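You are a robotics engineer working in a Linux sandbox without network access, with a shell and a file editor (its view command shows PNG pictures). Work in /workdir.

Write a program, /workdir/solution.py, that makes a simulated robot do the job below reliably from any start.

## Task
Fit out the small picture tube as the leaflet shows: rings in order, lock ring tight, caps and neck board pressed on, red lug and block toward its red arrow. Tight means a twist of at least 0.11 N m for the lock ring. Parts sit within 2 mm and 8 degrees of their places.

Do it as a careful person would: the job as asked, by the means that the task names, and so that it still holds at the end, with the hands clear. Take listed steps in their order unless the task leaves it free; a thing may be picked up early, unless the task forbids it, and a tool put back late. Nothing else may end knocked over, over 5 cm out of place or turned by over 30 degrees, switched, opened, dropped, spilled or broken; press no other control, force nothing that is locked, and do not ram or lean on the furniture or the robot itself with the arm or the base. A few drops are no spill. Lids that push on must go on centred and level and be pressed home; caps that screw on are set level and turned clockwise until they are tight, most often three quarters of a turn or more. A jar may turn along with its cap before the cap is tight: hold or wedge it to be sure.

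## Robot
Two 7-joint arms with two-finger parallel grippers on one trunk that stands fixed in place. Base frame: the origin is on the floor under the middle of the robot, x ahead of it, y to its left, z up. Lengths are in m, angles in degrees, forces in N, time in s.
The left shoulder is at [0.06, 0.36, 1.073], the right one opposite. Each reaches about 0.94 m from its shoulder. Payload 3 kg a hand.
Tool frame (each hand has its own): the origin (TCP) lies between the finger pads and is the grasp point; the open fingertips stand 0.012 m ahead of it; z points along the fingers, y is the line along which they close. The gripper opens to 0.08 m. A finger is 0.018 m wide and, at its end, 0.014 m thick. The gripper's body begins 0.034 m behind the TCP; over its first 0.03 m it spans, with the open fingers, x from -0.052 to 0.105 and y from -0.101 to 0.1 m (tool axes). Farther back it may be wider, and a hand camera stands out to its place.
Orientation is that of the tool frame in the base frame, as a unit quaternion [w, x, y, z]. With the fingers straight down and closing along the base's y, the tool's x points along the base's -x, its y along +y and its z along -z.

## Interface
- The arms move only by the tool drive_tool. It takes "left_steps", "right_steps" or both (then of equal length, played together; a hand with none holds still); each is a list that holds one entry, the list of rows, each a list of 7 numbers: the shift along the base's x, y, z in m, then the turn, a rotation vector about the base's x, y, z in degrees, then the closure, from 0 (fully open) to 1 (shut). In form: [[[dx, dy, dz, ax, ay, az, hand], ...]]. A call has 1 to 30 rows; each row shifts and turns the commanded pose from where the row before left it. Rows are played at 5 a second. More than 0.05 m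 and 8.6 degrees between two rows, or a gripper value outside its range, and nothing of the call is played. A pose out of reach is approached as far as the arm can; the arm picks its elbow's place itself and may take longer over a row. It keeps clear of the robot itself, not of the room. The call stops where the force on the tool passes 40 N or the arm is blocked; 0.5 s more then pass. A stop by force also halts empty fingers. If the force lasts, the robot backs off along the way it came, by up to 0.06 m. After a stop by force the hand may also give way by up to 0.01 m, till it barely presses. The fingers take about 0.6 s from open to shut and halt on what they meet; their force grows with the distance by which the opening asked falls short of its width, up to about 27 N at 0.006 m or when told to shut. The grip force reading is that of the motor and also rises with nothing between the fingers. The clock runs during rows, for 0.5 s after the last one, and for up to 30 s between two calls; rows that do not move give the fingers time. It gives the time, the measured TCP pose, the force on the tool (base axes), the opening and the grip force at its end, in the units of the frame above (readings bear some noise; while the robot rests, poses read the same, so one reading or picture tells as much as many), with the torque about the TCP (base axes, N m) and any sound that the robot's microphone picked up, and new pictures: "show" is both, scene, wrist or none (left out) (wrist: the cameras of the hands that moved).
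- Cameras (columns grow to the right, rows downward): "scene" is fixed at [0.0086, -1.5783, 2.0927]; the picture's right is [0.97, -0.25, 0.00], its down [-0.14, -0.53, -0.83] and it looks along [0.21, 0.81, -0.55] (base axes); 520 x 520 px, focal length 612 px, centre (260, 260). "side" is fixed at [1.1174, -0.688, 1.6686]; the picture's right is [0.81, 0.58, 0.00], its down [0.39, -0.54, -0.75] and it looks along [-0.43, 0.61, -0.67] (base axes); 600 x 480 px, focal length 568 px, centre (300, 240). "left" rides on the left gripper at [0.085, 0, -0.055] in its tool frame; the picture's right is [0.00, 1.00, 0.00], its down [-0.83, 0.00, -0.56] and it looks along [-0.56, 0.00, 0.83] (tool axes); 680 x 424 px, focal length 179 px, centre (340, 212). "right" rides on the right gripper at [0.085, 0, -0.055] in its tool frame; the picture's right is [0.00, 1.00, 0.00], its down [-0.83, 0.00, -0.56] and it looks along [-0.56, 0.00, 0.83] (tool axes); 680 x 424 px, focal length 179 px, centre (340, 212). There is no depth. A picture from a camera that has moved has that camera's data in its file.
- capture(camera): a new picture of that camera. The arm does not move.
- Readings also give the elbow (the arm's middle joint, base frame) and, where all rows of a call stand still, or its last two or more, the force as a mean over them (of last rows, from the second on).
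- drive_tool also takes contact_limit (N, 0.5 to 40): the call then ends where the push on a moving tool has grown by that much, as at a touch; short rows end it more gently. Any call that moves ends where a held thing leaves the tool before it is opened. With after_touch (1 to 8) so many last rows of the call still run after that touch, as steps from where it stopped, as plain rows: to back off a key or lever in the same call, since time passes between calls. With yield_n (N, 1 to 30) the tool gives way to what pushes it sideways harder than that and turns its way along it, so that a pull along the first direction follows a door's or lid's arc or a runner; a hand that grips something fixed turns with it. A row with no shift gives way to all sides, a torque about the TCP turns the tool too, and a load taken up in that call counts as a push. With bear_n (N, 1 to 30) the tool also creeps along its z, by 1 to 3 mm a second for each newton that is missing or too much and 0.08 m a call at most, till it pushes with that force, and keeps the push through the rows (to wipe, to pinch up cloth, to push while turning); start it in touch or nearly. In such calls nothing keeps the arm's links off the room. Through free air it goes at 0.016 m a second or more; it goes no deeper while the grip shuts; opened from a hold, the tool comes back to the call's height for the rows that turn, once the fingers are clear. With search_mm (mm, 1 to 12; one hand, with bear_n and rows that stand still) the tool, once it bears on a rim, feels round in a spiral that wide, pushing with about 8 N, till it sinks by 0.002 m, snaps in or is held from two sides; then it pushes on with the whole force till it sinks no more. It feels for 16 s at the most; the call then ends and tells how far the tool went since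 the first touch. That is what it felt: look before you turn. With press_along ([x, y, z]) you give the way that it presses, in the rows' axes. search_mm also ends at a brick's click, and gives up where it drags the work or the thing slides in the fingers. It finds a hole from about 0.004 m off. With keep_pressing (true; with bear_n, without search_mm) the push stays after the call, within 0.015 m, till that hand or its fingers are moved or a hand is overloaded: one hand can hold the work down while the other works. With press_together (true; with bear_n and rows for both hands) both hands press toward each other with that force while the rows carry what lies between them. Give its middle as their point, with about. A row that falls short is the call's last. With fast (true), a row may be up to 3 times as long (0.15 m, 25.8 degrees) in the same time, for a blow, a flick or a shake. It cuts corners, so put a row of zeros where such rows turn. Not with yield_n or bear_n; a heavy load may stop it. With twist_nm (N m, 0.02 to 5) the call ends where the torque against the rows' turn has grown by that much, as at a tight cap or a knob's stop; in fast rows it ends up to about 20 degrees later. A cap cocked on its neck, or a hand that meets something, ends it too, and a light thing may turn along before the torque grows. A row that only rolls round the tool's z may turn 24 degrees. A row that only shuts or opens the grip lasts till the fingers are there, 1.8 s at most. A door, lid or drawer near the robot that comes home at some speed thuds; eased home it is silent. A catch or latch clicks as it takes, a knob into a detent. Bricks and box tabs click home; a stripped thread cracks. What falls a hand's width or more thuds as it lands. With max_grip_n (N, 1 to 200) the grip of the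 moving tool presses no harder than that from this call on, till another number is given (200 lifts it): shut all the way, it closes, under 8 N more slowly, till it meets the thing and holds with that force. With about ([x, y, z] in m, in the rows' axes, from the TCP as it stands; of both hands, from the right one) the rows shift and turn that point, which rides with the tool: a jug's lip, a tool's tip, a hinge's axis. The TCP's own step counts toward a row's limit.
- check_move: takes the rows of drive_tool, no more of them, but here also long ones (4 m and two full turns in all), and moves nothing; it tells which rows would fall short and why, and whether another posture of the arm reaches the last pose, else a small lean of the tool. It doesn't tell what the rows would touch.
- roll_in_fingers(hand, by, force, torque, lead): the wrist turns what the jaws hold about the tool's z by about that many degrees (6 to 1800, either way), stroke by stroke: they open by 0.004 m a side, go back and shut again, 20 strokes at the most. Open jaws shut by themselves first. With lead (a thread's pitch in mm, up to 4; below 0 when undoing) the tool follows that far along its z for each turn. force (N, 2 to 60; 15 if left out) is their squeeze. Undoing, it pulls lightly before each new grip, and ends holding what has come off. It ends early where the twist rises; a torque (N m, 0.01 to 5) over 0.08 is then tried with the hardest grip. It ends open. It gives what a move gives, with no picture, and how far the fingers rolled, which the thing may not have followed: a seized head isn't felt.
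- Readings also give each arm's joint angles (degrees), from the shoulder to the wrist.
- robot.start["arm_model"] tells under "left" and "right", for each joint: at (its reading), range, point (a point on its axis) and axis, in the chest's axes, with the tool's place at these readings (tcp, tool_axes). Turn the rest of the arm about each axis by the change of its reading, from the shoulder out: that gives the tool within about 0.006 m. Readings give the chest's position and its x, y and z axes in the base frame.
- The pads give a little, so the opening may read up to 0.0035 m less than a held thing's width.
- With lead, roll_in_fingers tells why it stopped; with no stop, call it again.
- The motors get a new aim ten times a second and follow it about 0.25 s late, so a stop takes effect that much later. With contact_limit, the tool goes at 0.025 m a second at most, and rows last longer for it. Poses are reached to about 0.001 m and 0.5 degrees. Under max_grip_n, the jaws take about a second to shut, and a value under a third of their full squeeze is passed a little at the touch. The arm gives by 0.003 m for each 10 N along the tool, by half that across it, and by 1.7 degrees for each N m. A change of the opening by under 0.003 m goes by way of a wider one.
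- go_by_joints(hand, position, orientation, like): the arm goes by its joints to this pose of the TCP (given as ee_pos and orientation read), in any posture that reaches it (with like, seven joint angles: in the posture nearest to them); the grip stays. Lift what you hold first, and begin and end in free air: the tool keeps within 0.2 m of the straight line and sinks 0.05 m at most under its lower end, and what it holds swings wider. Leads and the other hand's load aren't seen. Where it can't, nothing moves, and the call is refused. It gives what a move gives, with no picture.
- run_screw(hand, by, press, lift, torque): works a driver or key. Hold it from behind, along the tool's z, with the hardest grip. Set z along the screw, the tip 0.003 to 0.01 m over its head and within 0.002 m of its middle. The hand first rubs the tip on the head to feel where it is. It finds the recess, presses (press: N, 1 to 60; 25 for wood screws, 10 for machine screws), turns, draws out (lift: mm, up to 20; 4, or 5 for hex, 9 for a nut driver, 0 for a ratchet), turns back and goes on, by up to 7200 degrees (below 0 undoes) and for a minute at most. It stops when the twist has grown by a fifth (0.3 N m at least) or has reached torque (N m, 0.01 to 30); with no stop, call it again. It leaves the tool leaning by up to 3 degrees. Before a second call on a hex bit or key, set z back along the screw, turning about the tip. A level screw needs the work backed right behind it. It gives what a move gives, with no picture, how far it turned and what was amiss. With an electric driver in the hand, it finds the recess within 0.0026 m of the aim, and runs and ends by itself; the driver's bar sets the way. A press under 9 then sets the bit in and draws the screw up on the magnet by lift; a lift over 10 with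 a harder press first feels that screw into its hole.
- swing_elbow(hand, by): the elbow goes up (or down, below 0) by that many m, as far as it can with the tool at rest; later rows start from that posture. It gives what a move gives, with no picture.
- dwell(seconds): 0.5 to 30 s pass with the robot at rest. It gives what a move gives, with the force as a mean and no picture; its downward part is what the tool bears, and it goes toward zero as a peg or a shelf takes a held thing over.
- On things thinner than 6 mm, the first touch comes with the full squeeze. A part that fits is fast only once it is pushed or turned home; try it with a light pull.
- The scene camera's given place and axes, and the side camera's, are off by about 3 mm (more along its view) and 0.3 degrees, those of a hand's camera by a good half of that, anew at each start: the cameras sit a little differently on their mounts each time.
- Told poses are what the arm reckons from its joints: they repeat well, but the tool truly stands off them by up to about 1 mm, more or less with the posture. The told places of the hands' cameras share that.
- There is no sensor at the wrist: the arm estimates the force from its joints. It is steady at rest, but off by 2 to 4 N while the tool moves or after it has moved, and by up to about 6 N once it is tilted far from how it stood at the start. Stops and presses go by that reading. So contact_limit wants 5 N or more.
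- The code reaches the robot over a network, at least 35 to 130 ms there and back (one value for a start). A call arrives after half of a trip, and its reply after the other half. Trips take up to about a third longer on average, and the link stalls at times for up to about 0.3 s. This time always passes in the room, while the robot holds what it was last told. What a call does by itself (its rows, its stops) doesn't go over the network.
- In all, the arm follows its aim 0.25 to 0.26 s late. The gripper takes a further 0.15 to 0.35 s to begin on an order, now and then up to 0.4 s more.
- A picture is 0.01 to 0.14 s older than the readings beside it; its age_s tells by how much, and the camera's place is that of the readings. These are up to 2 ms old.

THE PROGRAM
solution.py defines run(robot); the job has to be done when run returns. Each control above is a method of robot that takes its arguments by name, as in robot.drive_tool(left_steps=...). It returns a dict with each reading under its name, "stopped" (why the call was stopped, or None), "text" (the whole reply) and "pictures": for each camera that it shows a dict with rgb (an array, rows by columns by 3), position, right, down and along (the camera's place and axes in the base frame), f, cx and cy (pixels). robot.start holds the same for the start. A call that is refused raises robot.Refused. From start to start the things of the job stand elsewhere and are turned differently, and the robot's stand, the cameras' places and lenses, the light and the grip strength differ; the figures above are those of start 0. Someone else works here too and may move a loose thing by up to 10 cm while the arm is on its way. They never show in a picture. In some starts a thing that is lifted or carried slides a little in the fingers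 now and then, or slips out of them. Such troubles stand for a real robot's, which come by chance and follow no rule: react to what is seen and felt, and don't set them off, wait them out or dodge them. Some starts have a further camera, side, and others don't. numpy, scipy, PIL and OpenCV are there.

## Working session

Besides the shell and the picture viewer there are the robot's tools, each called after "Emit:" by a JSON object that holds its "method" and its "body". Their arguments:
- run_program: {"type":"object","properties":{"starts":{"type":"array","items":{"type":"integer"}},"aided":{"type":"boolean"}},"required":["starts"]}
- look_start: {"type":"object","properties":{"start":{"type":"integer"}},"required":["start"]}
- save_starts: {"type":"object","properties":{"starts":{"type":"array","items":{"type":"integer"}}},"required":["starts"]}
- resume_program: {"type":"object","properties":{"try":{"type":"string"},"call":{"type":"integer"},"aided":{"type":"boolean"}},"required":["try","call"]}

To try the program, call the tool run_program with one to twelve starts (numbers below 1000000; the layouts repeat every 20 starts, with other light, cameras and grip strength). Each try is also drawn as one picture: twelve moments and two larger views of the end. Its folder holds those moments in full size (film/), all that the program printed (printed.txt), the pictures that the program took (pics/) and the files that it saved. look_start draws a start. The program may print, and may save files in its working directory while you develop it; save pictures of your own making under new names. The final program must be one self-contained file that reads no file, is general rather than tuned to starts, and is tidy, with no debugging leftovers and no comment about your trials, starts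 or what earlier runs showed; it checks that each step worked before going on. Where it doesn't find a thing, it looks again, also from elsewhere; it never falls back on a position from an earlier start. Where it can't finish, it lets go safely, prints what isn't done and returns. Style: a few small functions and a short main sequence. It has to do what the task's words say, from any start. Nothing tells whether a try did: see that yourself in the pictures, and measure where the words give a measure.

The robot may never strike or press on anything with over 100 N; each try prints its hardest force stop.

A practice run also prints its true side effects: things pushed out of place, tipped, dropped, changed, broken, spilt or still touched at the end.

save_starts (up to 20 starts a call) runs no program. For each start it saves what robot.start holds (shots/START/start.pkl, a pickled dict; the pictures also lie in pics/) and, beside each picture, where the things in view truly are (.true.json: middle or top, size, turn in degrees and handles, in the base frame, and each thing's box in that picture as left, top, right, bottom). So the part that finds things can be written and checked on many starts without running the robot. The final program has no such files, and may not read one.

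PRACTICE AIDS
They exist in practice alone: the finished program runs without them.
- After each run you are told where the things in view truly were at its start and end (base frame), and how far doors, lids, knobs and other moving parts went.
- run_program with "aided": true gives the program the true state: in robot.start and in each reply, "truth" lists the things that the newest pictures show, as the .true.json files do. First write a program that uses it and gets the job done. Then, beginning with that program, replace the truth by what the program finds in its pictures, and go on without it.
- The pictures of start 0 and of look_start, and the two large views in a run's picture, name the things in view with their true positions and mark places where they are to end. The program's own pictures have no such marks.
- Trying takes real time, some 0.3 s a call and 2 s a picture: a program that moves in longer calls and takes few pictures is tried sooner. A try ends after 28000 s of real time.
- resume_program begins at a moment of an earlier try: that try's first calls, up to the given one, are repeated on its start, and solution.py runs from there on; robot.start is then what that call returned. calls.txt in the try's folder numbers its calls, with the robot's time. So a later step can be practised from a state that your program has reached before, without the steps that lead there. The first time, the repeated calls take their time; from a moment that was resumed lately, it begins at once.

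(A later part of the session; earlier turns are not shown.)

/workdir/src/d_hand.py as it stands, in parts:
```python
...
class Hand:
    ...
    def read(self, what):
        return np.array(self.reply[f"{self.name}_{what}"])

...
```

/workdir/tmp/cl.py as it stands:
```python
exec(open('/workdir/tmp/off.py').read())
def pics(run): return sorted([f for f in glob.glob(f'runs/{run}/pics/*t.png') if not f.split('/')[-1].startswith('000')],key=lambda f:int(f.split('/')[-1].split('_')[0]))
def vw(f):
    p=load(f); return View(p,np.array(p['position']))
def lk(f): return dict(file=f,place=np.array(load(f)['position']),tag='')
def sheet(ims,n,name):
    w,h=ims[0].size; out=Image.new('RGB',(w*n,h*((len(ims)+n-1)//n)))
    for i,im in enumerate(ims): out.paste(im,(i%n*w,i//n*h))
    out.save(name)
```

Emit:
{"method": "run_program", "body": {"starts": [150,180,182,185,186,188,191,194,197,198,199]}}

```text
start 150: the program ran to its end; ended at 1161 s after 736 calls; force stops 0; side effects: none; picture: runs/039_start150/film.png
truly, at the start (base frame, m): small picture tube middle [0.554, 0.215, 1.031], turned -93.0 degrees; degaussing coil middle [0.522, 0.542, 0.92], turned -83.0 degrees; small yoke middle [0.516, 0.584, 0.955], turned -83.0 degrees; magnet ring middle [0.541, -0.056, 0.919], turned -13.0 degrees; magnet ring middle [0.613, 0.008, 0.919], turned -4.0 degrees; spacer ring middle [0.469, -0.119, 0.919], turned -94.0 degrees; magnet ring middle [0.478, 0.017, 0.919], turned -13.0 degrees; magnet ring middle [0.536, -0.124, 0.919], turned -4.0 degrees; spacer ring middle [0.609, -0.06, 0.919], turned -94.0 degrees; magnet ring middle [0.546, 0.012, 0.919], turned -13.0 degrees; magnet ring middle [0.473, -0.051, 0.919], turned -4.0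 degrees; push-on cap middle [0.512, -0.284, 0.908], turned 176.0 degrees; push-on cap middle [0.63, -0.191, 0.916], turned -93.0 degrees; push-on cap middle [0.61, -0.288, 0.908], turned -119.0 degrees; lock ring middle [0.604, -0.128, 0.923], turned -94.0 degrees; small neck board middle [0.53, 0.483, 0.923], turned -83.0 degrees
truly, at the end (base frame, m): small picture tube middle [0.553, 0.215, 1.031], turned -93.0 degrees; degaussing coil middle [0.552, 0.214, 0.972], turned -94.0 degrees; small yoke middle [0.548, 0.215, 1.069], turned -94.0 degrees; magnet ring middle [0.553, 0.214, 1.081], turned -29.0 degrees; magnet ring middle [0.553, 0.215, 1.084], turned -14.0 degrees; spacer ring middle [0.553, 0.214, 1.087], turned -98.0 degrees; magnet ring middle [0.553, 0.214, 1.09], turned -26.0 degrees; magnet ring middle [0.553, 0.214, 1.093], turned 41.0 degrees; spacer ring middle [0.553, 0.214, 1.096], turned -106.0 degrees; magnet ring middle [0.553, 0.215, 1.102], turned -32.0 degrees; magnet ring middle [0.553, 0.215, 1.099], turned 31.0 degrees; push-on cap middle [0.451, 0.102, 0.977], turned -61.0 degrees; push-on cap middle [0.64, 0.09, 0.977], turned -79.0 degrees; push-on cap middle [0.465, 0.339, 0.977], turned 168.0 degrees; push-on cap middle [0.655, 0.328, 0.977], turned -151.0 degrees; lock ring middle [0.553, 0.215, 1.109], turned -75.0 degrees
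Trouble with the coil: it slipped out of the fingers.
All done.

start 180: the program ran to its end; ended at 1298 s after 749 calls; force stops 0; side effects: none; picture: runs/039_start180/film.png
truly, at the start (base frame, m): small picture tube middle [0.768, 0.098, 1.031], turned 9.0 degrees; degaussing coil middle [0.721, 0.413, 0.92], turned -90.0 degrees; small yoke middle [0.719, 0.455, 0.955], turned -90.0 degrees; magnet ring middle [0.745, -0.197, 0.919], turned -7.0 degrees; magnet ring middle [0.811, -0.127, 0.919], turned 2.0 degrees; spacer ring middle [0.679, -0.267, 0.919], turned -88.0 degrees; magnet ring middle [0.675, -0.131, 0.919], turned -7.0 degrees; magnet ring middle [0.747, -0.265, 0.919], turned 2.0 degrees; spacer ring middle [0.813, -0.195, 0.919], turned -88.0 degrees; magnet ring middle [0.743, -0.129, 0.919], turned -7.0 degrees; magnet ring middle [0.677, -0.199, 0.919], turned 2.0 degrees; push-on cap middle [0.633, -0.428, 0.908], turned 24.0 degrees; push-on cap middle [0.617, -0.088, 0.908], turned 73.0 degrees; push-on cap middle [0.598, -0.307, 0.908], turned 35.0 degrees; push-on cap middle [0.607, -0.388, 0.908], turned 90.0 degrees; lock ring middle [0.815, -0.263, 0.923], turned -88.0 degrees
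truly, at the end (base frame, m): small picture tube middle [0.741, 0.092, 1.031], turned 10.0 degrees; degaussing coil middle [0.74, 0.092, 0.972], turned 10.0 degrees; small yoke middle [0.742, 0.087, 1.069], turned 9.0 degrees; magnet ring middle [0.741, 0.092, 1.084], turned 48.0 degrees; magnet ring middle [0.741, 0.092, 1.081], turned 30.0 degrees; spacer ring middle [0.741, 0.092, 1.087], turned -41.0 degrees; magnet ring middle [0.741, 0.092, 1.093], turned -117.0 degrees; magnet ring middle [0.741, 0.092, 1.09], turned 31.0 degrees; spacer ring middle [0.741, 0.092, 1.096], turned -57.0 degrees; magnet ring middle [0.741, 0.092, 1.102], turned 46.0 degrees; magnet ring middle [0.741, 0.092, 1.099], turned 32.0 degrees; push-on cap middle [0.639, -0.022, 0.977], turned 153.0 degrees; push-on cap middle [0.842, 0.206, 0.977], turned 96.0 degrees; push-on cap middle [0.607, 0.166, 0.977], turned 45.0 degrees; push-on cap middle [0.874, 0.018, 0.977], turned -163.0 degrees; lock ring middle [0.741, 0.092, 1.109], turned -82.0 degrees
All done.

start 182: the program ran to its end; ended at 390 s after 238 calls; force stops 0; side effects: pt cap1 is still touched; picture: runs/039_start182/film.png
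truly, at the start (base frame, m): small picture tube middle [0.538, 0.134, 1.031], turned -85.0 degrees; degaussing coil middle [0.512, 0.463, 0.92], turned -88.0 degrees; small yoke middle [0.509, 0.505, 0.955], turned -88.0 degrees; magnet ring middle [0.53, -0.153, 0.919], turned -9.0 degrees; magnet ring middle [0.598, -0.085, 0.919], turned 0.0 degrees; spacer ring middle [0.462, -0.221, 0.919], turned -90.0 degrees; magnet ring middle [0.462, -0.085, 0.919], turned -9.0 degrees; magnet ring middle [0.53, -0.221, 0.919], turned 0.0 degrees; spacer ring middle [0.598, -0.153, 0.919], turned -90.0 degrees; magnet ring middle [0.53, -0.085, 0.919], turned -9.0 degrees; magnet ring middle [0.462, -0.153, 0.919], turned 0.0 degrees; push-on cap middle [0.403, -0.245, 0.908], turned -169.0 degrees; push-on cap middle [0.549, -0.372, 0.908], turned 142.0 degrees; push-on cap middle [0.415, -0.349, 0.908], turned -163.0 degrees; push-on cap middle [0.385, -0.113, 0.908], turned 41.0 degrees; lock ring middle [0.598, -0.221, 0.923], turned -90.0 degrees
truly, at the end (base frame, m): small picture tube middle [0.538, 0.134, 1.031], turned -85.0 degrees; degaussing coil middle [0.538, 0.133, 0.972], turned -85.0 degrees; small yoke middle [0.509, 0.505, 0.955], turned -88.0 degrees; magnet ring middle [0.53, -0.153, 0.919], turned -9.0 degrees; magnet ring middle [0.598, -0.085, 0.919], turned 0.0 degrees; spacer ring middle [0.462, -0.221, 0.919], turned -90.0 degrees; magnet ring middle [0.462, -0.085, 0.919], turned -9.0 degrees; magnet ring middle [0.53, -0.221, 0.919], turned 0.0 degrees; spacer ring middle [0.598, -0.153, 0.919], turned -90.0 degrees; magnet ring middle [0.53, -0.085, 0.919], turned -9.0 degrees; magnet ring middle [0.462, -0.153, 0.919], turned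 0.0 degrees; push-on cap middle [0.621, 0.261, 0.977], turned 71.0 degrees; push-on cap middle [0.421, 0.249, 1.208], turned -131.0 degrees; push-on cap middle [0.454, 0.006, 0.977], turned -59.0 degrees; push-on cap middle [0.643, 0.024, 0.977], turned 32.0 degrees; lock ring middle [0.598, -0.221, 0.923], turned -90.0 degrees
Trouble with a cap: a pose was out of reach.
Trouble with a cap: a pose was out of reach.
Trouble with a cap: a pose was out of reach.
Trouble with a cap: a pose was out of reach.
Trouble with a cap: a pose was out of reach.
Trouble with a cap: a pose was out of reach.
Trouble with a cap: a pose was out of reach.
The hands may not be clear: a pose was out of reach.
Not done: a cap, the yoke, a purple ring, a purple ring, a grey ring, a green ring, a green ring, a grey ring, a blue ring, a blue ring, a black ring, tightening the lock ring, turning the lug to the arrow, the neck board, checking the neck board.

start 185: the program ran to its end; ended at 1151 s after 725 calls; force stops 0; side effects: none; picture: runs/039_start185/film.png
truly, at the start (base frame, m): small picture tube middle [0.73, 0.232, 1.031], turned -93.0 degrees; degaussing coil middle [0.712, 0.564, 0.92], turned -87.0 degrees; small yoke middle [0.709, 0.606, 0.955], turned -87.0 degrees; magnet ring middle [0.73, -0.053, 0.919], turned -9.0 degrees; magnet ring middle [0.798, 0.015, 0.919], turned 0.0 degrees; spacer ring middle [0.662, -0.121, 0.919], turned -90.0 degrees; magnet ring middle [0.662, 0.015, 0.919], turned -9.0 degrees; magnet ring middle [0.73, -0.121, 0.919], turned 0.0 degrees; spacer ring middle [0.798, -0.053, 0.919], turned -90.0 degrees; magnet ring middle [0.73, 0.015, 0.919], turned -9.0 degrees; magnet ring middle [0.662, -0.053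, 0.919], turned 0.0 degrees; push-on cap middle [0.63, -0.266, 0.908], turned 14.0 degrees; push-on cap middle [0.601, -0.125, 0.908], turned -153.0 degrees; push-on cap middle [0.589, -0.168, 0.908], turned 25.0 degrees; push-on cap middle [0.779, -0.229, 0.908], turned -156.0 degrees; lock ring middle [0.798, -0.121, 0.923], turned -90.0 degrees
truly, at the end (base frame, m): small picture tube middle [0.732, 0.233, 1.031], turned -93.0 degrees; degaussing coil middle [0.732, 0.233, 0.972], turned -93.0 degrees; small yoke middle [0.727, 0.233, 1.069], turned -93.0 degrees; magnet ring middle [0.732, 0.233, 1.081], turned -18.0 degrees; magnet ring middle [0.732, 0.232, 1.084], turned -22.0 degrees; spacer ring middle [0.732, 0.233, 1.087], turned -106.0 degrees; magnet ring middle [0.732, 0.232, 1.09], turned -32.0 degrees; magnet ring middle [0.732, 0.232, 1.093], turned 34.0 degrees; spacer ring middle [0.732, 0.232, 1.096], turned -57.0 degrees; magnet ring middle [0.732, 0.232, 1.102], turned -18.0 degrees; magnet ring middle [0.732, 0.232, 1.099], turned 28.0 degrees; push-on cap middle [0.82, 0.108, 0.977], turned 111.0 degrees; push-on cap middle [0.644, 0.357, 0.977], turned -33.0 degrees; push-on cap middle [0.834, 0.346, 0.977], turned -23.0 degrees; push-on cap middle [0.63, 0.119, 0.977], turned -39.0 degrees; lock ring middle [0.732, 0.233, 1.109], turned -78.0 degrees
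Trouble with the yoke: it slipped out of the fingers.
All done.

start 186: the program ran to its end; ended at 1176 s after 704 calls; force stops 0; side effects: none; picture: runs/039_start186/film.png
truly, at the start (base frame, m): small picture tube middle [0.675, 0.226, 1.031], turned -95.0 degrees; degaussing coil middle [0.613, 0.576, 0.92], turned -91.0 degrees; small yoke middle [0.612, 0.618, 0.955], turned -91.0 degrees; magnet ring middle [0.63, -0.053, 0.919], turned -9.0 degrees; magnet ring middle [0.698, 0.015, 0.919], turned 0.0 degrees; spacer ring middle [0.562, -0.121, 0.919], turned -90.0 degrees; magnet ring middle [0.562, 0.015, 0.919], turned -9.0 degrees; magnet ring middle [0.63, -0.121, 0.919], turned 0.0 degrees; spacer ring middle [0.698, -0.053, 0.919], turned -90.0 degrees; magnet ring middle [0.63, 0.015, 0.919], turned -9.0 degrees; magnet ring middle [0.562, -0.053, 0.919], turned 0.0 degrees; push-on cap middle [0.627, -0.248, 0.908], turned 55.0 degrees; push-on cap middle [0.67, -0.25, 0.908], turned -17.0 degrees; push-on cap middle [0.561, -0.285, 0.908], turned -166.0 degrees; push-on cap middle [0.534, -0.172, 0.916], turned 169.0 degrees; lock ring middle [0.698, -0.121, 0.923], turned -90.0 degrees
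truly, at the end (base frame, m): small picture tube middle [0.674, 0.225, 1.031], turned -95.0 degrees; degaussing coil middle [0.673, 0.225, 0.972], turned -94.0 degrees; small yoke middle [0.669, 0.226, 1.069], turned -95.0 degrees; magnet ring middle [0.674, 0.225, 1.081], turned -38.0 degrees; magnet ring middle [0.673, 0.225, 1.084], turned -38.0 degrees; spacer ring middle [0.674, 0.224, 1.087], turned -95.0 degrees; magnet ring middle [0.673, 0.225, 1.09], turned -35.0 degrees; magnet ring middle [0.673, 0.225, 1.093], turned 32.0 degrees; spacer ring middle [0.674, 0.225, 1.096], turned -127.0 degrees; magnet ring middle [0.673, 0.225, 1.102], turned -25.0 degrees; magnet ring middle [0.674, 0.225, 1.099], turned 31.0 degrees; push-on cap middle [0.569, 0.114, 0.977], turned 140.0 degrees; push-on cap middle [0.588, 0.351, 0.977], turned 75.0 degrees; push-on cap middle [0.778, 0.336, 0.977], turned -126.0 degrees; push-on cap middle [0.759, 0.099, 0.977], turned 128.0 degrees; lock ring middle [0.674, 0.225, 1.109], turned -104.0 degrees
All done.

start 188: the program ran to its end; ended at 1143 s after 704 calls; force stops 0; side effects: none; picture: runs/039_start188/film.png
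truly, at the start (base frame, m): small picture tube middle [0.604, 0.186, 1.031], turned -92.0 degrees; degaussing coil middle [0.582, 0.495, 0.92], turned -91.0 degrees; small yoke middle [0.582, 0.537, 0.955], turned -91.0 degrees; magnet ring middle [0.59, -0.104, 0.919], turned -12.0 degrees; magnet ring middle [0.662, -0.04, 0.919], turned -3.0 degrees; spacer ring middle [0.518, -0.168, 0.919], turned -93.0 degrees; magnet ring middle [0.526, -0.032, 0.919], turned -12.0 degrees; magnet ring middle [0.586, -0.172, 0.919], turned -3.0 degrees; spacer ring middle [0.658, -0.108, 0.919], turned -93.0 degrees; magnet ring middle [0.594, -0.036, 0.919], turned -12.0 degrees; magnet ring middle [0.522, -0.1, 0.919], turned -3.0 degrees; push-on cap middle [0.543, -0.248, 0.916], turned -10.0 degrees; push-on cap middle [0.445, -0.078, 0.908], turned 8.0 degrees; push-on cap middle [0.44, 0.036, 0.908], turned 10.0 degrees; push-on cap middle [0.479, -0.299, 0.908], turned 2.0 degrees; lock ring middle [0.654, -0.176, 0.923], turned -93.0 degrees
truly, at the end (base frame, m): small picture tube middle [0.602, 0.185, 1.031], turned -92.0 degrees; degaussing coil middle [0.602, 0.185, 0.972], turned -92.0 degrees; small yoke middle [0.597, 0.185, 1.069], turned -92.0 degrees; magnet ring middle [0.602, 0.185, 1.081], turned -42.0 degrees; magnet ring middle [0.602, 0.185, 1.084], turned -37.0 degrees; spacer ring middle [0.602, 0.185, 1.087], turned -20.0 degrees; magnet ring middle [0.602, 0.185, 1.09], turned -37.0 degrees; magnet ring middle [0.602, 0.185, 1.093], turned 17.0 degrees; spacer ring middle [0.602, 0.185, 1.096], turned -136.0 degrees; magnet ring middle [0.602, 0.185, 1.102], turned -25.0 degrees; magnet ring middle [0.602, 0.185, 1.099], turned 19.0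 degrees; push-on cap middle [0.512, 0.308, 0.977], turned 123.0 degrees; push-on cap middle [0.701, 0.301, 0.977], turned -107.0 degrees; push-on cap middle [0.693, 0.063, 0.977], turned 37.0 degrees; push-on cap middle [0.503, 0.07, 0.977], turned 120.0 degrees; lock ring middle [0.602, 0.185, 1.109], turned -84.0 degrees
All done.

start 191: the program ran to its end; ended at 1242 s after 791 calls; force stops 0; side effects: none; picture: runs/039_start191/film.png
truly, at the start (base frame, m): small picture tube middle [0.693, 0.187, 1.031], turned 87.0 degrees; degaussing coil middle [0.676, 0.489, 0.92], turned -92.0 degrees; small yoke middle [0.676, 0.531, 0.955], turned -92.0 degrees; magnet ring middle [0.717, -0.083, 0.919], turned -9.0 degrees; magnet ring middle [0.786, -0.015, 0.919], turned 0.0 degrees; spacer ring middle [0.649, -0.151, 0.919], turned -90.0 degrees; magnet ring middle [0.65, -0.015, 0.919], turned -9.0 degrees; magnet ring middle [0.717, -0.151, 0.919], turned 0.0 degrees; spacer ring middle [0.785, -0.083, 0.919], turned -90.0 degrees; magnet ring middle [0.718, -0.015, 0.919], turned -9.0 degrees; magnet ring middle [0.649, -0.083, 0.919], turned 0.0 degrees; push-on cap middle [0.718, -0.335, 0.908], turned -168.0 degrees; push-on cap middle [0.649, -0.296, 0.908], turned -89.0 degrees; push-on cap middle [0.529, -0.152, 0.908], turned -166.0 degrees; push-on cap middle [0.785, -0.326, 0.908], turned -22.0 degrees; lock ring middle [0.785, -0.151, 0.923], turned -90.0 degrees
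truly, at the end (base frame, m): small picture tube middle [0.694, 0.188, 1.031], turned 86.0 degrees; degaussing coil middle [0.694, 0.188, 0.972], turned -94.0 degrees; small yoke middle [0.699, 0.187, 1.069], turned 85.0 degrees; magnet ring middle [0.694, 0.188, 1.081], turned -20.0 degrees; magnet ring middle [0.694, 0.188, 1.084], turned -25.0 degrees; spacer ring middle [0.694, 0.188, 1.096], turned -15.0 degrees; magnet ring middle [0.694, 0.188, 1.09], turned -33.0 degrees; magnet ring middle [0.695, 0.188, 1.093], turned 43.0 degrees; spacer ring middle [0.694, 0.188, 1.087], turned -54.0 degrees; magnet ring middle [0.695, 0.188, 1.102], turned -39.0 degrees; magnet ring middle [0.694, 0.188, 1.099], turned 29.0 degrees; push-on cap middle [0.592, 0.075, 0.977], turned -37.0 degrees; push-on cap middle [0.606, 0.312, 0.977], turned -2.0 degrees; push-on cap middle [0.796, 0.301, 0.977], turned -116.0 degrees; push-on cap middle [0.781, 0.063, 0.977], turned 110.0 degrees; lock ring middle [0.694, 0.188, 1.109], turned -99.0 degrees
Trouble with a grey ring: it slipped out of the fingers.
All done.

start 194: the program ran to its end; ended at 1144 s after 707 calls; force stops 0; side effects: none; picture: runs/039_start194/film.png
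truly, at the start (base frame, m): small picture tube middle [0.548, 0.23, 1.031], turned -95.0 degrees; degaussing coil middle [0.515, 0.541, 0.92], turned -86.0 degrees; small yoke middle [0.511, 0.582, 0.955], turned -86.0 degrees; magnet ring middle [0.544, -0.041, 0.919], turned -10.0 degrees; magnet ring middle [0.613, 0.027, 0.919], turned -1.0 degrees; spacer ring middle [0.476, -0.108, 0.919], turned -91.0 degrees; magnet ring middle [0.477, 0.028, 0.919], turned -10.0 degrees; magnet ring middle [0.544, -0.109, 0.919], turned -1.0 degrees; spacer ring middle [0.612, -0.041, 0.919], turned -91.0 degrees; magnet ring middle [0.545, 0.027, 0.919], turned -10.0 degrees; magnet ring middle [0.476, -0.04, 0.919], turned -1.0 degrees; push-on cap middle [0.438, -0.231, 0.908], turned -22.0 degrees; push-on cap middle [0.452, -0.162, 0.916], turned -124.0 degrees; push-on cap middle [0.521, -0.175, 0.916], turned 38.0 degrees; push-on cap middle [0.412, -0.054, 0.908], turned 29.0 degrees; lock ring middle [0.612, -0.109, 0.923], turned -91.0 degrees
truly, at the end (base frame, m): small picture tube middle [0.547, 0.232, 1.031], turned -95.0 degrees; degaussing coil middle [0.547, 0.232, 0.972], turned -95.0 degrees; small yoke middle [0.542, 0.232, 1.069], turned -95.0 degrees; magnet ring middle [0.546, 0.232, 1.084], turned 172.0 degrees; magnet ring middle [0.546, 0.232, 1.081], turned -13.0 degrees; spacer ring middle [0.546, 0.232, 1.087], turned -28.0 degrees; magnet ring middle [0.546, 0.232, 1.09], turned -16.0 degrees; magnet ring middle [0.546, 0.232, 1.093], turned 48.0 degrees; spacer ring middle [0.546, 0.232, 1.096], turned -112.0 degrees; magnet ring middle [0.546, 0.232, 1.102], turned -21.0 degrees; magnet ring middle [0.546, 0.232, 1.099], turned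 43.0 degrees; push-on cap middle [0.442, 0.121, 0.977], turned 101.0 degrees; push-on cap middle [0.462, 0.358, 0.977], turned 37.0 degrees; push-on cap middle [0.632, 0.106, 0.977], turned 49.0 degrees; push-on cap middle [0.651, 0.343, 0.977], turned -103.0 degrees; lock ring middle [0.546, 0.232, 1.109], turned -70.0 degrees
All done.

start 197: the program ran to its end; ended at 478 s after 286 calls; force stops 2, the hardest at 43 N; side effects: mug is still touched; picture: runs/039_start197/film.png
truly, at the start (base frame, m): small picture tube middle [0.678, 0.24, 1.031], turned -180.0 degrees; degaussing coil middle [0.624, 0.52, 0.92], turned -85.0 degrees; small yoke middle [0.62, 0.562, 0.955], turned -85.0 degrees; magnet ring middle [0.636, -0.048, 0.919], turned -11.0 degrees; magnet ring middle [0.706, 0.018, 0.919], turned -2.0 degrees; spacer ring middle [0.566, -0.113, 0.919], turned -92.0 degrees; magnet ring middle [0.57, 0.023, 0.919], turned -11.0 degrees; magnet ring middle [0.634, -0.115, 0.919], turned -2.0 degrees; spacer ring middle [0.704, -0.05, 0.919], turned -92.0 degrees; magnet ring middle [0.638, 0.02, 0.919], turned -11.0 degrees; magnet ring middle [0.568, -0.045, 0.919], turned -2.0 degrees; push-on cap middle [0.499, -0.076, 0.908], turned -41.0 degrees; push-on cap middle [0.633, -0.162, 0.916], turned -125.0 degrees; push-on cap middle [0.601, -0.223, 0.908], turned 3.0 degrees; push-on cap middle [0.71, -0.226, 0.908], turned 178.0 degrees; lock ring middle [0.702, -0.118, 0.923], turned -92.0 degrees
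truly, at the end (base frame, m): small picture tube middle [0.678, 0.24, 1.031], turned -180.0 degrees; degaussing coil middle [0.678, 0.24, 0.972], turned 0.0 degrees; small yoke middle [0.619, 0.562, 0.955], turned -85.0 degrees; magnet ring middle [0.636, -0.048, 0.919], turned -11.0 degrees; magnet ring middle [0.706, 0.018, 0.919], turned -2.0 degrees; spacer ring middle [0.566, -0.113, 0.919], turned -92.0 degrees; magnet ring middle [0.57, 0.023, 0.919], turned -11.0 degrees; magnet ring middle [0.634, -0.115, 0.919], turned -2.0 degrees; spacer ring middle [0.704, -0.05, 0.919], turned -92.0 degrees; magnet ring middle [0.638, 0.02, 0.919], turned -11.0 degrees; magnet ring middle [0.568, -0.045, 0.919], turned -2.0 degrees; push-on cap middle [0.796, 0.335, 0.977], turned -79.0 degrees; push-on cap middle [0.559, 0.144, 0.977], turned -38.0 degrees; push-on cap middle [0.68, -0.27, 0.908], turned -104.0 degrees; push-on cap middle [0.797, 0.145, 0.977], turned 155.0 degrees; lock ring middle [0.702, -0.118, 0.923], turned -92.0 degrees
Trouble with a cap: the fingers came down on something.
Trouble with a cap: the robot refused: row 1 steps farther than a row can; nothing moved.
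Trouble with a cap: the robot refused: row 1 steps farther than a row can; nothing moved.
Trouble with a cap: the robot refused: row 1 steps farther than a row can; nothing moved.
Trouble with a cap: the robot refused: row 1 steps farther than a row can; nothing moved.
Trouble with a cap: the robot refused: row 1 steps farther than a row can; nothing moved.
Trouble with a cap: the robot refused: row 1 steps farther than a row can; nothing moved.
The hands may not be clear: the robot refused: row 1 steps farther than a row can; nothing moved.
Not done: a cap, the yoke, a purple ring, a purple ring, a grey ring, a green ring, a green ring, a grey ring, a blue ring, a blue ring, a black ring, tightening the lock ring, turning the lug to the arrow, the neck board, checking the neck board.

start 198: the program ran to its end; ended at 1201 s after 736 calls; force stops 0; side effects: none; picture: runs/039_start198/film.png
truly, at the start (base frame, m): small picture tube middle [0.621, 0.226, 1.031], turned -86.0 degrees; degaussing coil middle [0.62, 0.541, 0.92], turned -84.0 degrees; small yoke middle [0.615, 0.583, 0.955], turned -84.0 degrees; magnet ring middle [0.63, -0.053, 0.919], turned -9.0 degrees; magnet ring middle [0.698, 0.015, 0.919], turned 0.0 degrees; spacer ring middle [0.562, -0.121, 0.919], turned -90.0 degrees; magnet ring middle [0.562, 0.015, 0.919], turned -9.0 degrees; magnet ring middle [0.63, -0.121, 0.919], turned 0.0 degrees; spacer ring middle [0.698, -0.053, 0.919], turned -90.0 degrees; magnet ring middle [0.63, 0.015, 0.919], turned -9.0 degrees; magnet ring middle [0.562, -0.053, 0.919], turned 0.0 degrees; push-on cap middle [0.651, -0.183, 0.916], turned 162.0 degrees; push-on cap middle [0.663, -0.242, 0.908], turned 149.0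 degrees; push-on cap middle [0.508, -0.112, 0.908], turned -76.0 degrees; push-on cap middle [0.545, -0.27, 0.908], turned 77.0 degrees; lock ring middle [0.698, -0.121, 0.923], turned -90.0 degrees
truly, at the end (base frame, m): small picture tube middle [0.673, 0.256, 1.031], turned -86.0 degrees; degaussing coil middle [0.673, 0.256, 0.972], turned -86.0 degrees; small yoke middle [0.668, 0.256, 1.069], turned -86.0 degrees; magnet ring middle [0.673, 0.256, 1.084], turned -47.0 degrees; magnet ring middle [0.673, 0.256, 1.081], turned -38.0 degrees; spacer ring middle [0.672, 0.256, 1.087], turned -117.0 degrees; magnet ring middle [0.672, 0.256, 1.09], turned -43.0 degrees; magnet ring middle [0.673, 0.256, 1.093], turned 23.0 degrees; spacer ring middle [0.672, 0.256, 1.096], turned -135.0 degrees; magnet ring middle [0.673, 0.256, 1.102], turned -24.0 degrees; magnet ring middle [0.673, 0.256, 1.099], turned 22.0 degrees; push-on cap middle [0.76, 0.381, 0.977], turned 47.0 degrees; push-on cap middle [0.586, 0.131, 0.977], turned -88.0 degrees; push-on cap middle [0.776, 0.144, 0.977], turned -42.0 degrees; push-on cap middle [0.57, 0.369, 0.977], turned 111.0 degrees; lock ring middle [0.673, 0.256, 1.109], turned -97.0 degrees
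All done.

start 199: the program ran to its end; ended at 1259 s after 745 calls; force stops 0; side effects: none; picture: runs/039_start199/film.png
truly, at the start (base frame, m): small picture tube middle [0.75, 0.118, 1.031], turned -96.0 degrees; degaussing coil middle [0.662, 0.451, 0.92], turned -86.0 degrees; small yoke middle [0.658, 0.493, 0.955], turned -86.0 degrees; magnet ring middle [0.68, -0.153, 0.919], turned -9.0 degrees; magnet ring middle [0.748, -0.085, 0.919], turned 0.0 degrees; spacer ring middle [0.612, -0.221, 0.919], turned -90.0 degrees; magnet ring middle [0.612, -0.085, 0.919], turned -9.0 degrees; magnet ring middle [0.68, -0.221, 0.919], turned 0.0 degrees; spacer ring middle [0.748, -0.153, 0.919], turned -90.0 degrees; magnet ring middle [0.68, -0.085, 0.919], turned -9.0 degrees; magnet ring middle [0.612, -0.153, 0.919], turned 0.0 degrees; push-on cap middle [0.733, -0.391, 0.908], turned -106.0 degrees; push-on cap middle [0.787, -0.273, 0.916], turned 139.0 degrees; push-on cap middle [0.585, -0.354, 0.908], turned 75.0 degrees; push-on cap middle [0.547, -0.014, 0.908], turned -177.0 degrees; lock ring middle [0.748, -0.221, 0.923], turned -90.0 degrees
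truly, at the end (base frame, m): small picture tube middle [0.673, 0.127, 1.031], turned -96.0 degrees; degaussing coil middle [0.673, 0.126, 0.972], turned -96.0 degrees; small yoke middle [0.668, 0.127, 1.069], turned -96.0 degrees; magnet ring middle [0.673, 0.126, 1.081], turned 60.0 degrees; magnet ring middle [0.673, 0.127, 1.084], turned -28.0 degrees; spacer ring middle [0.673, 0.127, 1.087], turned 1.0 degrees; magnet ring middle [0.673, 0.127, 1.093], turned -47.0 degrees; magnet ring middle [0.673, 0.127, 1.09], turned 46.0 degrees; spacer ring middle [0.673, 0.127, 1.096], turned -46.0 degrees; magnet ring middle [0.673, 0.127, 1.102], turned -32.0 degrees; magnet ring middle [0.673, 0.127, 1.099], turned 23.0 degrees; push-on cap middle [0.754, -0.002, 0.977], turned 85.0 degrees; push-on cap middle [0.592, 0.256, 0.977], turned -169.0 degrees; push-on cap middle [0.566, 0.019, 0.977], turned -170.0 degrees; push-on cap middle [0.78, 0.235, 0.977], turned 139.0 degrees; lock ring middle [0.673, 0.127, 1.109], turned -70.0 degrees
All done.
```

```bash
cd /workdir; cmp solution.py tmp/solution_v11.py && cmp solution.py runs/039_start199/solution.py && echo same; tail -22 runs/039_start182/calls.txt | cut -c1-150 | tr '\n' ';'; echo; tail -24 runs/039_start197/calls.txt | cut -c1-150 | tr '\n' ';'; echo; sed -n 175,235p src/d_hand.py; cat src/h_main.py; cat > tmp/sh3.py <<'E'
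exec(open('/workdir/tmp/cl.py').read())
def lab(f):
    im=Image.open(f).convert('RGB'); ImageDraw.Draw(im).text((5,5),f[9:],fill=(255,0,0)); return im
sheet([lab(f) for f in pics('039_start182')[-3:]+pics('039_start197')[-3:]],3,'tmp/fail.png')
ims=[]
for s in (150,180,185,186,188,191,194,198,199):
    im=Image.open(pics(f'039_start{s}')[-1]).convert('RGB').crop((250,132,430,292)).resize((540,480),Image.BICUBIC); ImageDraw.Draw(im).text((5,5),str(s),fill=(255,255,0)); ims.append(im)
sheet(ims,3,'tmp/ends.png')
E
timeout 30 python3 tmp/sh3.py
```

```text
same
217 368.9 s drive_tool;218 370.1 s drive_tool;219 370.9 s drive_tool;220 371.9 s drive_tool;221 373.0 s drive_tool;222 374.1 s drive_tool;223 375.0 s drive_tool;224 376.0 s drive_tool;225 377.1 s drive_tool;226 378.2 s drive_tool;227 379.1 s drive_tool;228 380.4 s drive_tool;229 381.5 s drive_tool;230 382.3 s drive_tool;231 383.1 s drive_tool;232 384.2 s drive_tool;233 385.2 s drive_tool;234 386.1 s drive_tool;235 386.9 s drive_tool;236 387.9 s drive_tool;237 388.8 s drive_tool;238 389.6 s drive_tool;
255 444.5 s drive_tool;256 445.5 s drive_tool;257 446.4 s drive_tool;258 448.7 s drive_tool;259 453.5 s drive_tool;260 454.2 s drive_tool;261 455.2 s drive_tool;262 456.3 s drive_tool;263 458.9 s drive_tool;264 459.6 s drive_tool;265 460.6 s dwell;266 460.7 s capture;267 465.6 s drive_tool;268 468.6 s drive_tool;269 470.3 s drive_tool;270 471.4 s dwell;271 471.4 s capture;272 472.9 s drive_tool;273 473.9 s dwell;274 473.9 s capture;275 475.3 s drive_tool;276 476.1 s drive_tool;277 476.8 s drive_tool;278 477.8 s drive_tool;
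    def untwist(self):
        """Goes by the joints, where it can, out of a posture that rows don't undo: a wound-up shoulder, a straight elbow."""
        joints = self.read("joint angles")
        wound_up, straight = abs(joints[[0, 2]]).max() > 95, joints[3] < 33
        if wound_up or straight:
            pose = self.in_reach(moved(self.aim, up=0.05)[None])[0]
            if not straight:
                self.go(pose)
            with suppress(Trouble):
                self.call("go_by_joints", hand=self.name, position=pose[:3].tolist(), like=[0, 0, 0, *joints[3:].tolist()],
                          orientation=np.roll(rotation_at(pose).as_quat(), 1).tolist())
            self.aim, self.aim_rotation = self.pose, self.rotation

    def travel(self, pose, hanging=0.0):
        """Moves up, across above the tube's neck, and down; a load hangs that far below the tool."""
        def high(end):
            balls = hand_balls(0)
            drop = end[2] - (on_tool(balls[:, :3], end)[:, 2] - balls[:, 3]).min()
            return np.array([*end[:2], max(end[2], NECK_TOP + 0.025 + max(drop, hanging)), *end[3:]])
        if self.read("joint angles")[3] < 33:
            self.untwist()
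        self.go(high(self.aim))
        self.untwist()
        self.go(high(pose))
        self.untwist()
        self.go(pose)

    def grip(self, gap, force=200):
        """Sets the fingers gap apart; 0 shuts them."""
        self.closure = 1 - gap / 0.08
        self.drive([self.aim] * 2, max_grip_n=force)

    def holds(self):
        """Shuts the fingers, and tells whether there is something between them."""
        self.grip(0)
        return self.read("finger_gap") > 0.002

    def press(self, force):
        """Feels for the hole under the held part, pushes the part down it, and tells whether it snapped in."""
        self.drive([self.aim] * 10, bear_n=force, search_mm=4, press_along=[0, 0, -1])
        return "snap" in self.reply["text"]

    def lower(self, height, slack=0.004):
        """Lowers the tool to the height, feeling for the way wherever the held part catches; tells whether it got there."""
        start = self.pose
        for _ in range(3):
            if self.pose[2] > height + slack:
                self.feel(np.r_[self.aim[:2], height, self.aim[3:]], 7)
            if self.pose[2] > height + slack:
                self.press(8)
            if apart(self.pose, start) > 0.01:
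                return False
        return self.pose[2] <= height + slack

    def park(self):
        place = self.shoulder + (0.3, 0.15 * self.side, 0.18)
        if np.linalg.norm(self.aim[:3] - place) > 0.06:
            yaw = heading(place - self.shoulder) - 47 * self.side + np.clip(self.roll(self.aim), -100, 100)
            self.travel(np.array([*place, yaw, 0]))


# ---------------------------------------------------------------- the job

STEPS = [("finding the parts", survey), ("the coil", fit_coil), *[("a cap", fit_cap)] * 4, ("the yoke", fit_yoke),
         *[(f"a {colour} ring", partial(fit_ring, place=place)) for place, colour in enumerate(RING_ORDER)],
         ("tightening the lock ring", tighten), ("turning the lug to the arrow", align_lug),
         ("the neck board", fit_board), ("checking the neck board", check_board)]


def attempt(job, name, step):
    """Does a step, starting afresh after trouble, and tells whether it got done."""
    job.mishaps = []
    for _ in range(7):
        log("=====", name); DBG.tag = name  #dbg
        try:
            if job.mishaps:
                start_afresh(job)
            step(job)
            return True
        except Trouble as trouble:
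            print(f"Trouble with {name}: {trouble}.")
            log("TROUBLE", name, trouble)  #dbg
            job.mishaps += [hand.pose for hand in job.hands]
    return False


def run(robot):
    job = Job(robot)
    DBG.job = job  #dbg
    to_do = list(itertools.dropwhile(lambda step: attempt(job, *step), STEPS))
    try:
        let_go(job)
    except Trouble as trouble:
        print(f"The hands may not be clear: {trouble}.")
    print("Not done: " + ", ".join(name for name, _ in to_do) + "." if to_do else "All done.")
```

View /workdir/tmp/fail.png

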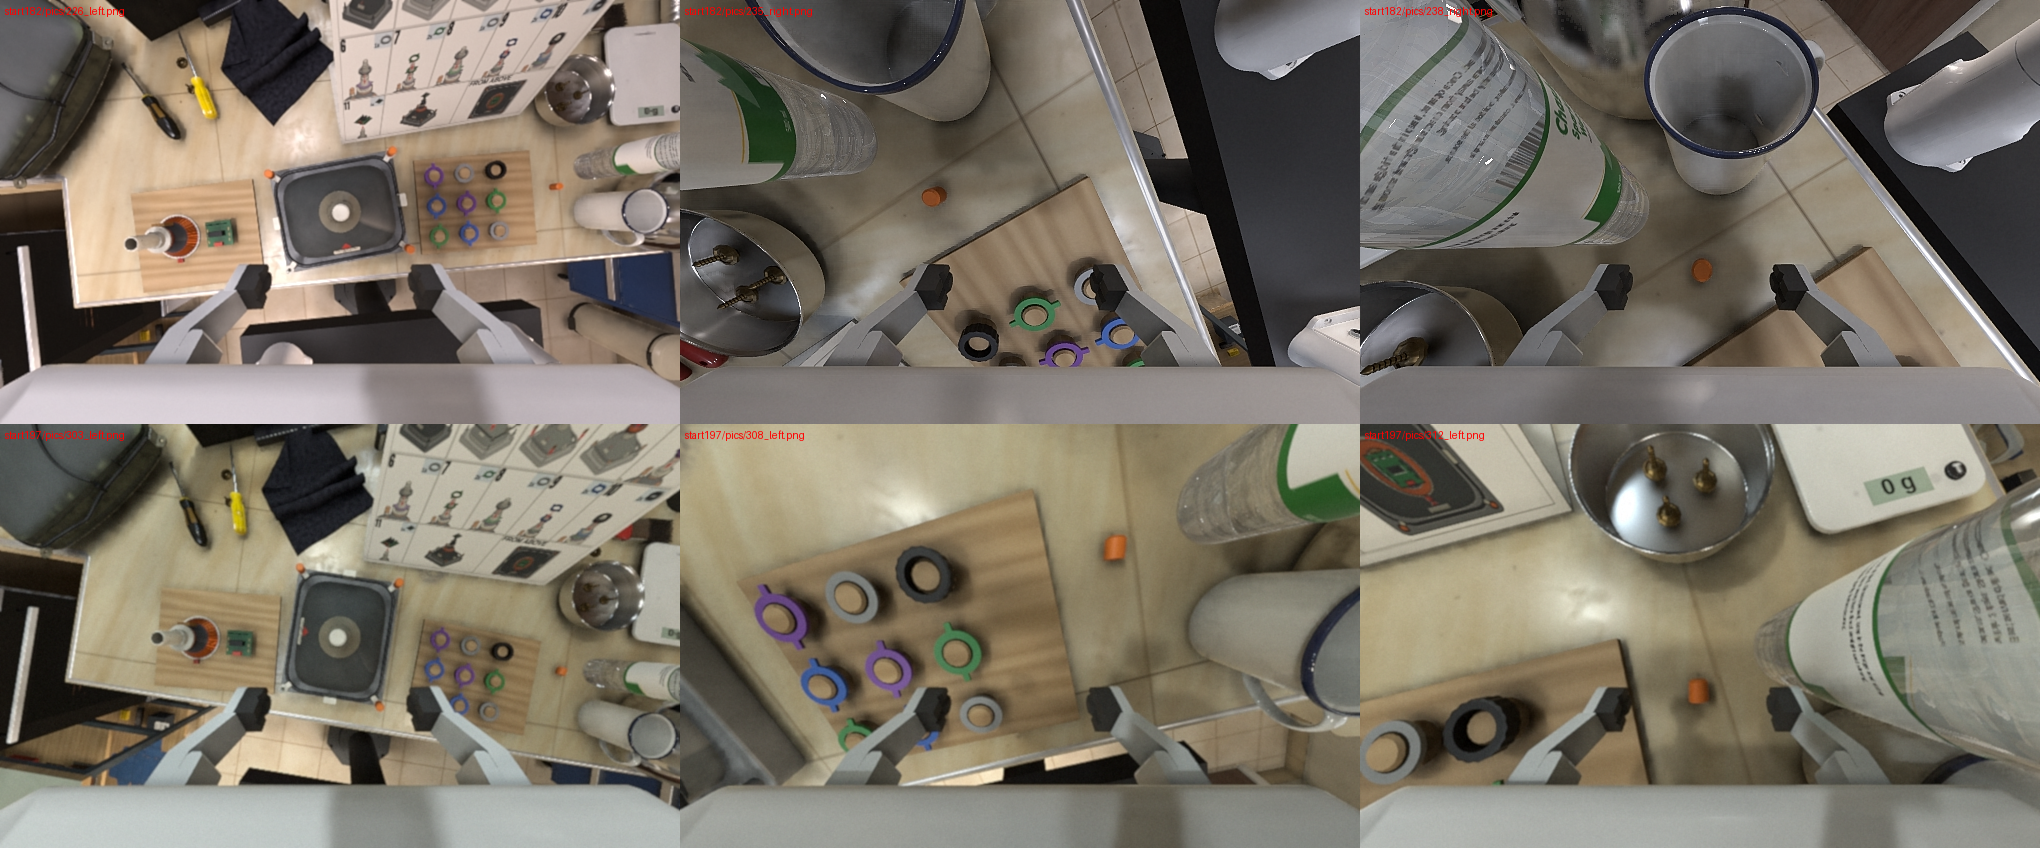

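View /workdir/tmp/ends.png

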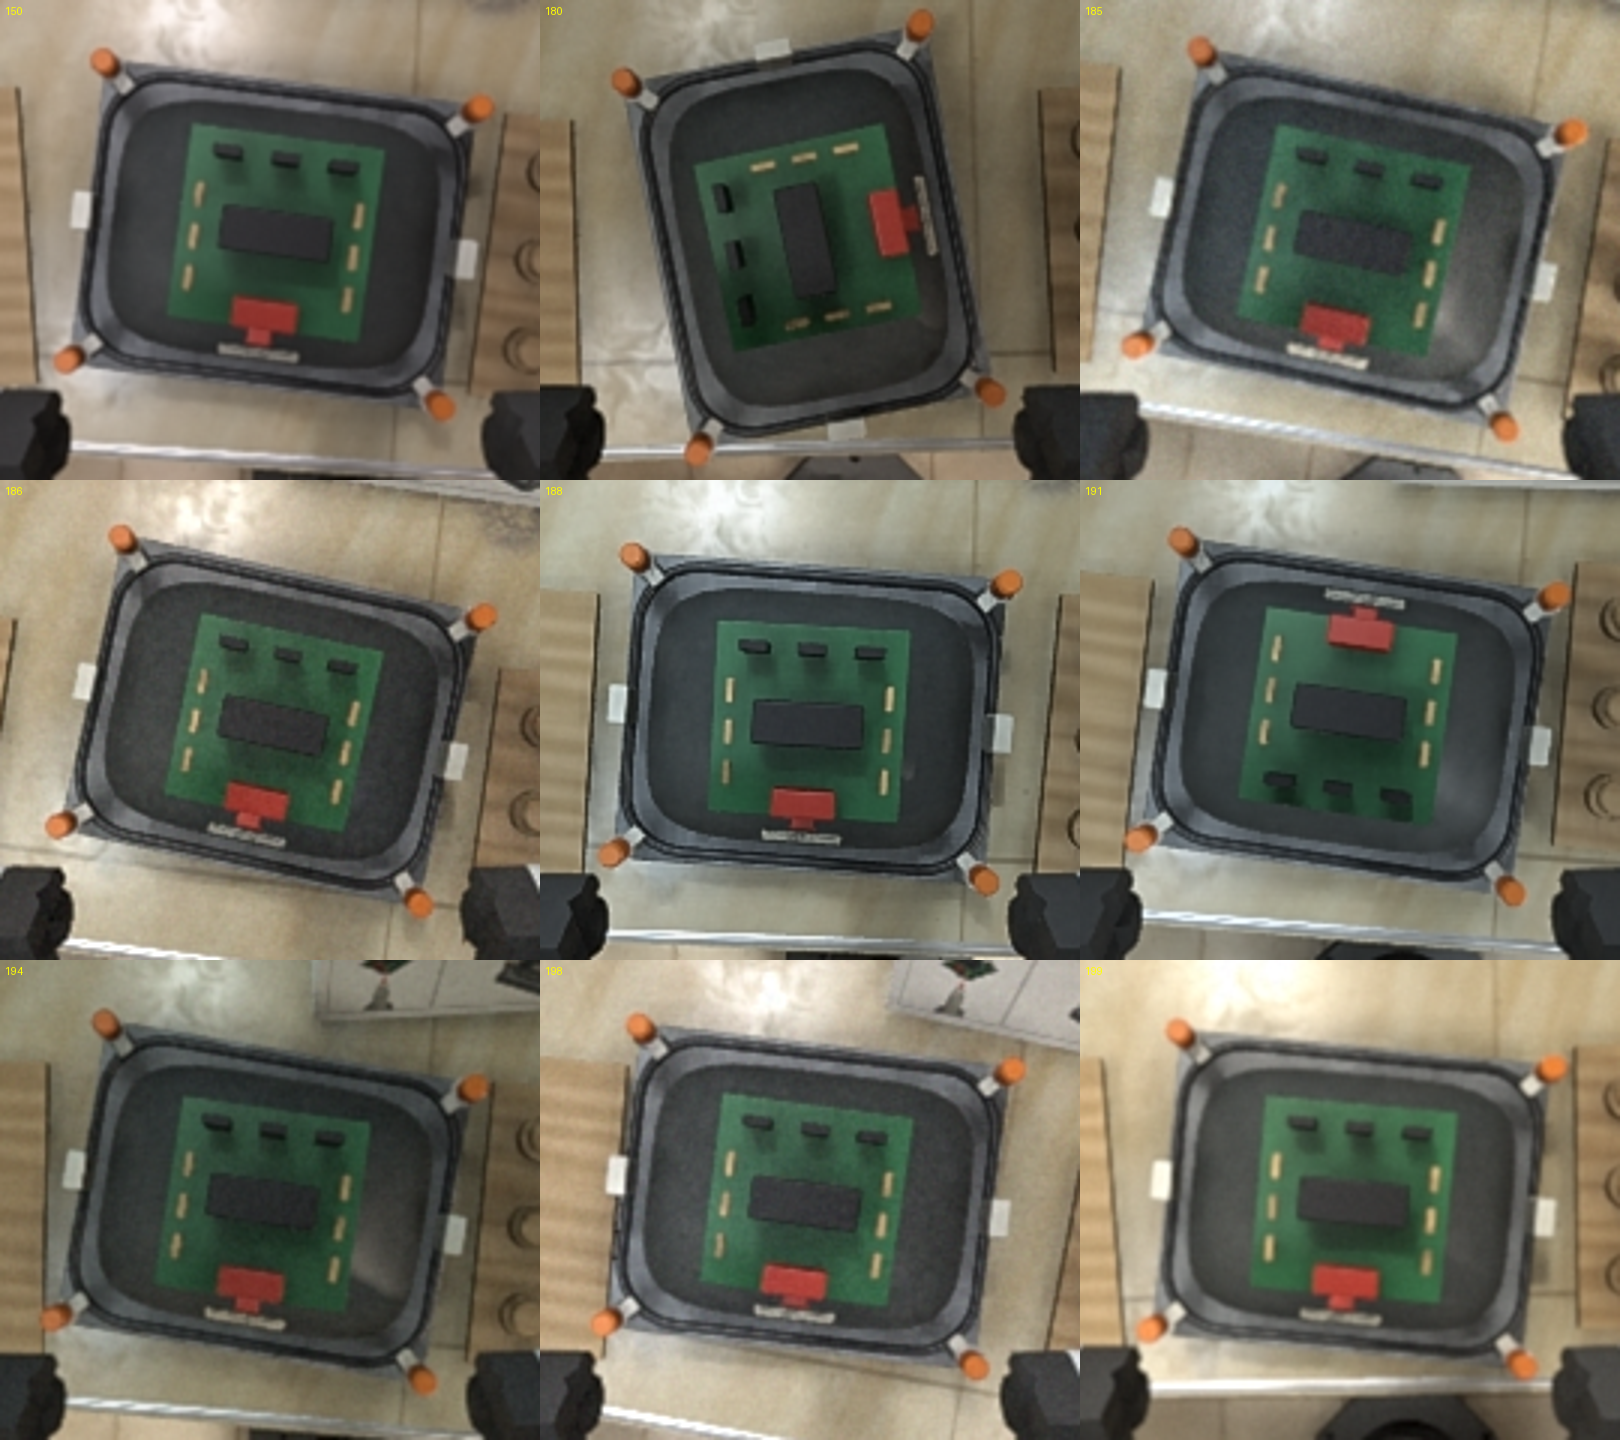

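View /workdir/runs/039_start197/film.png

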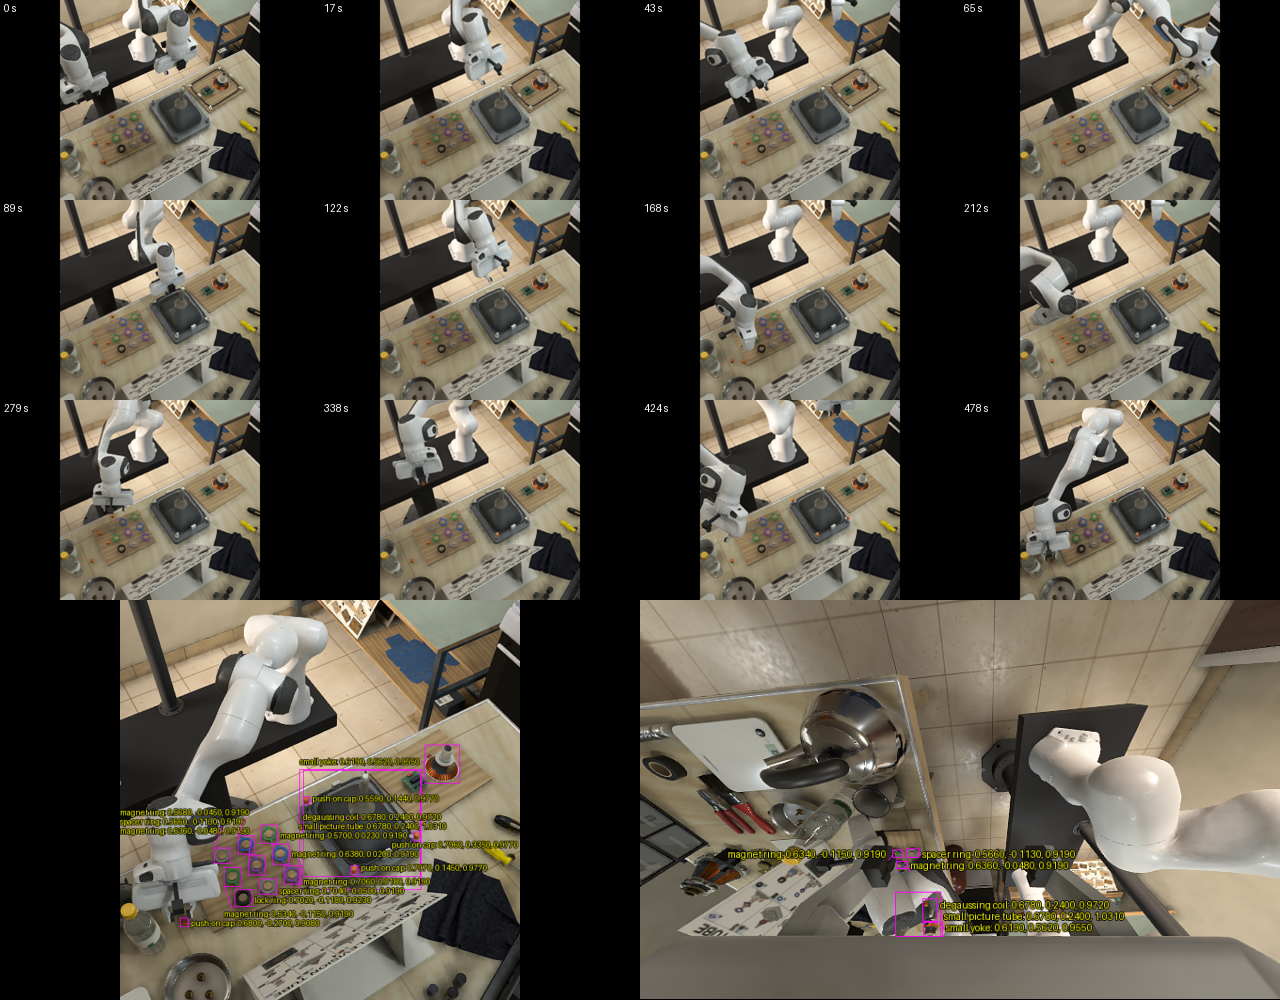

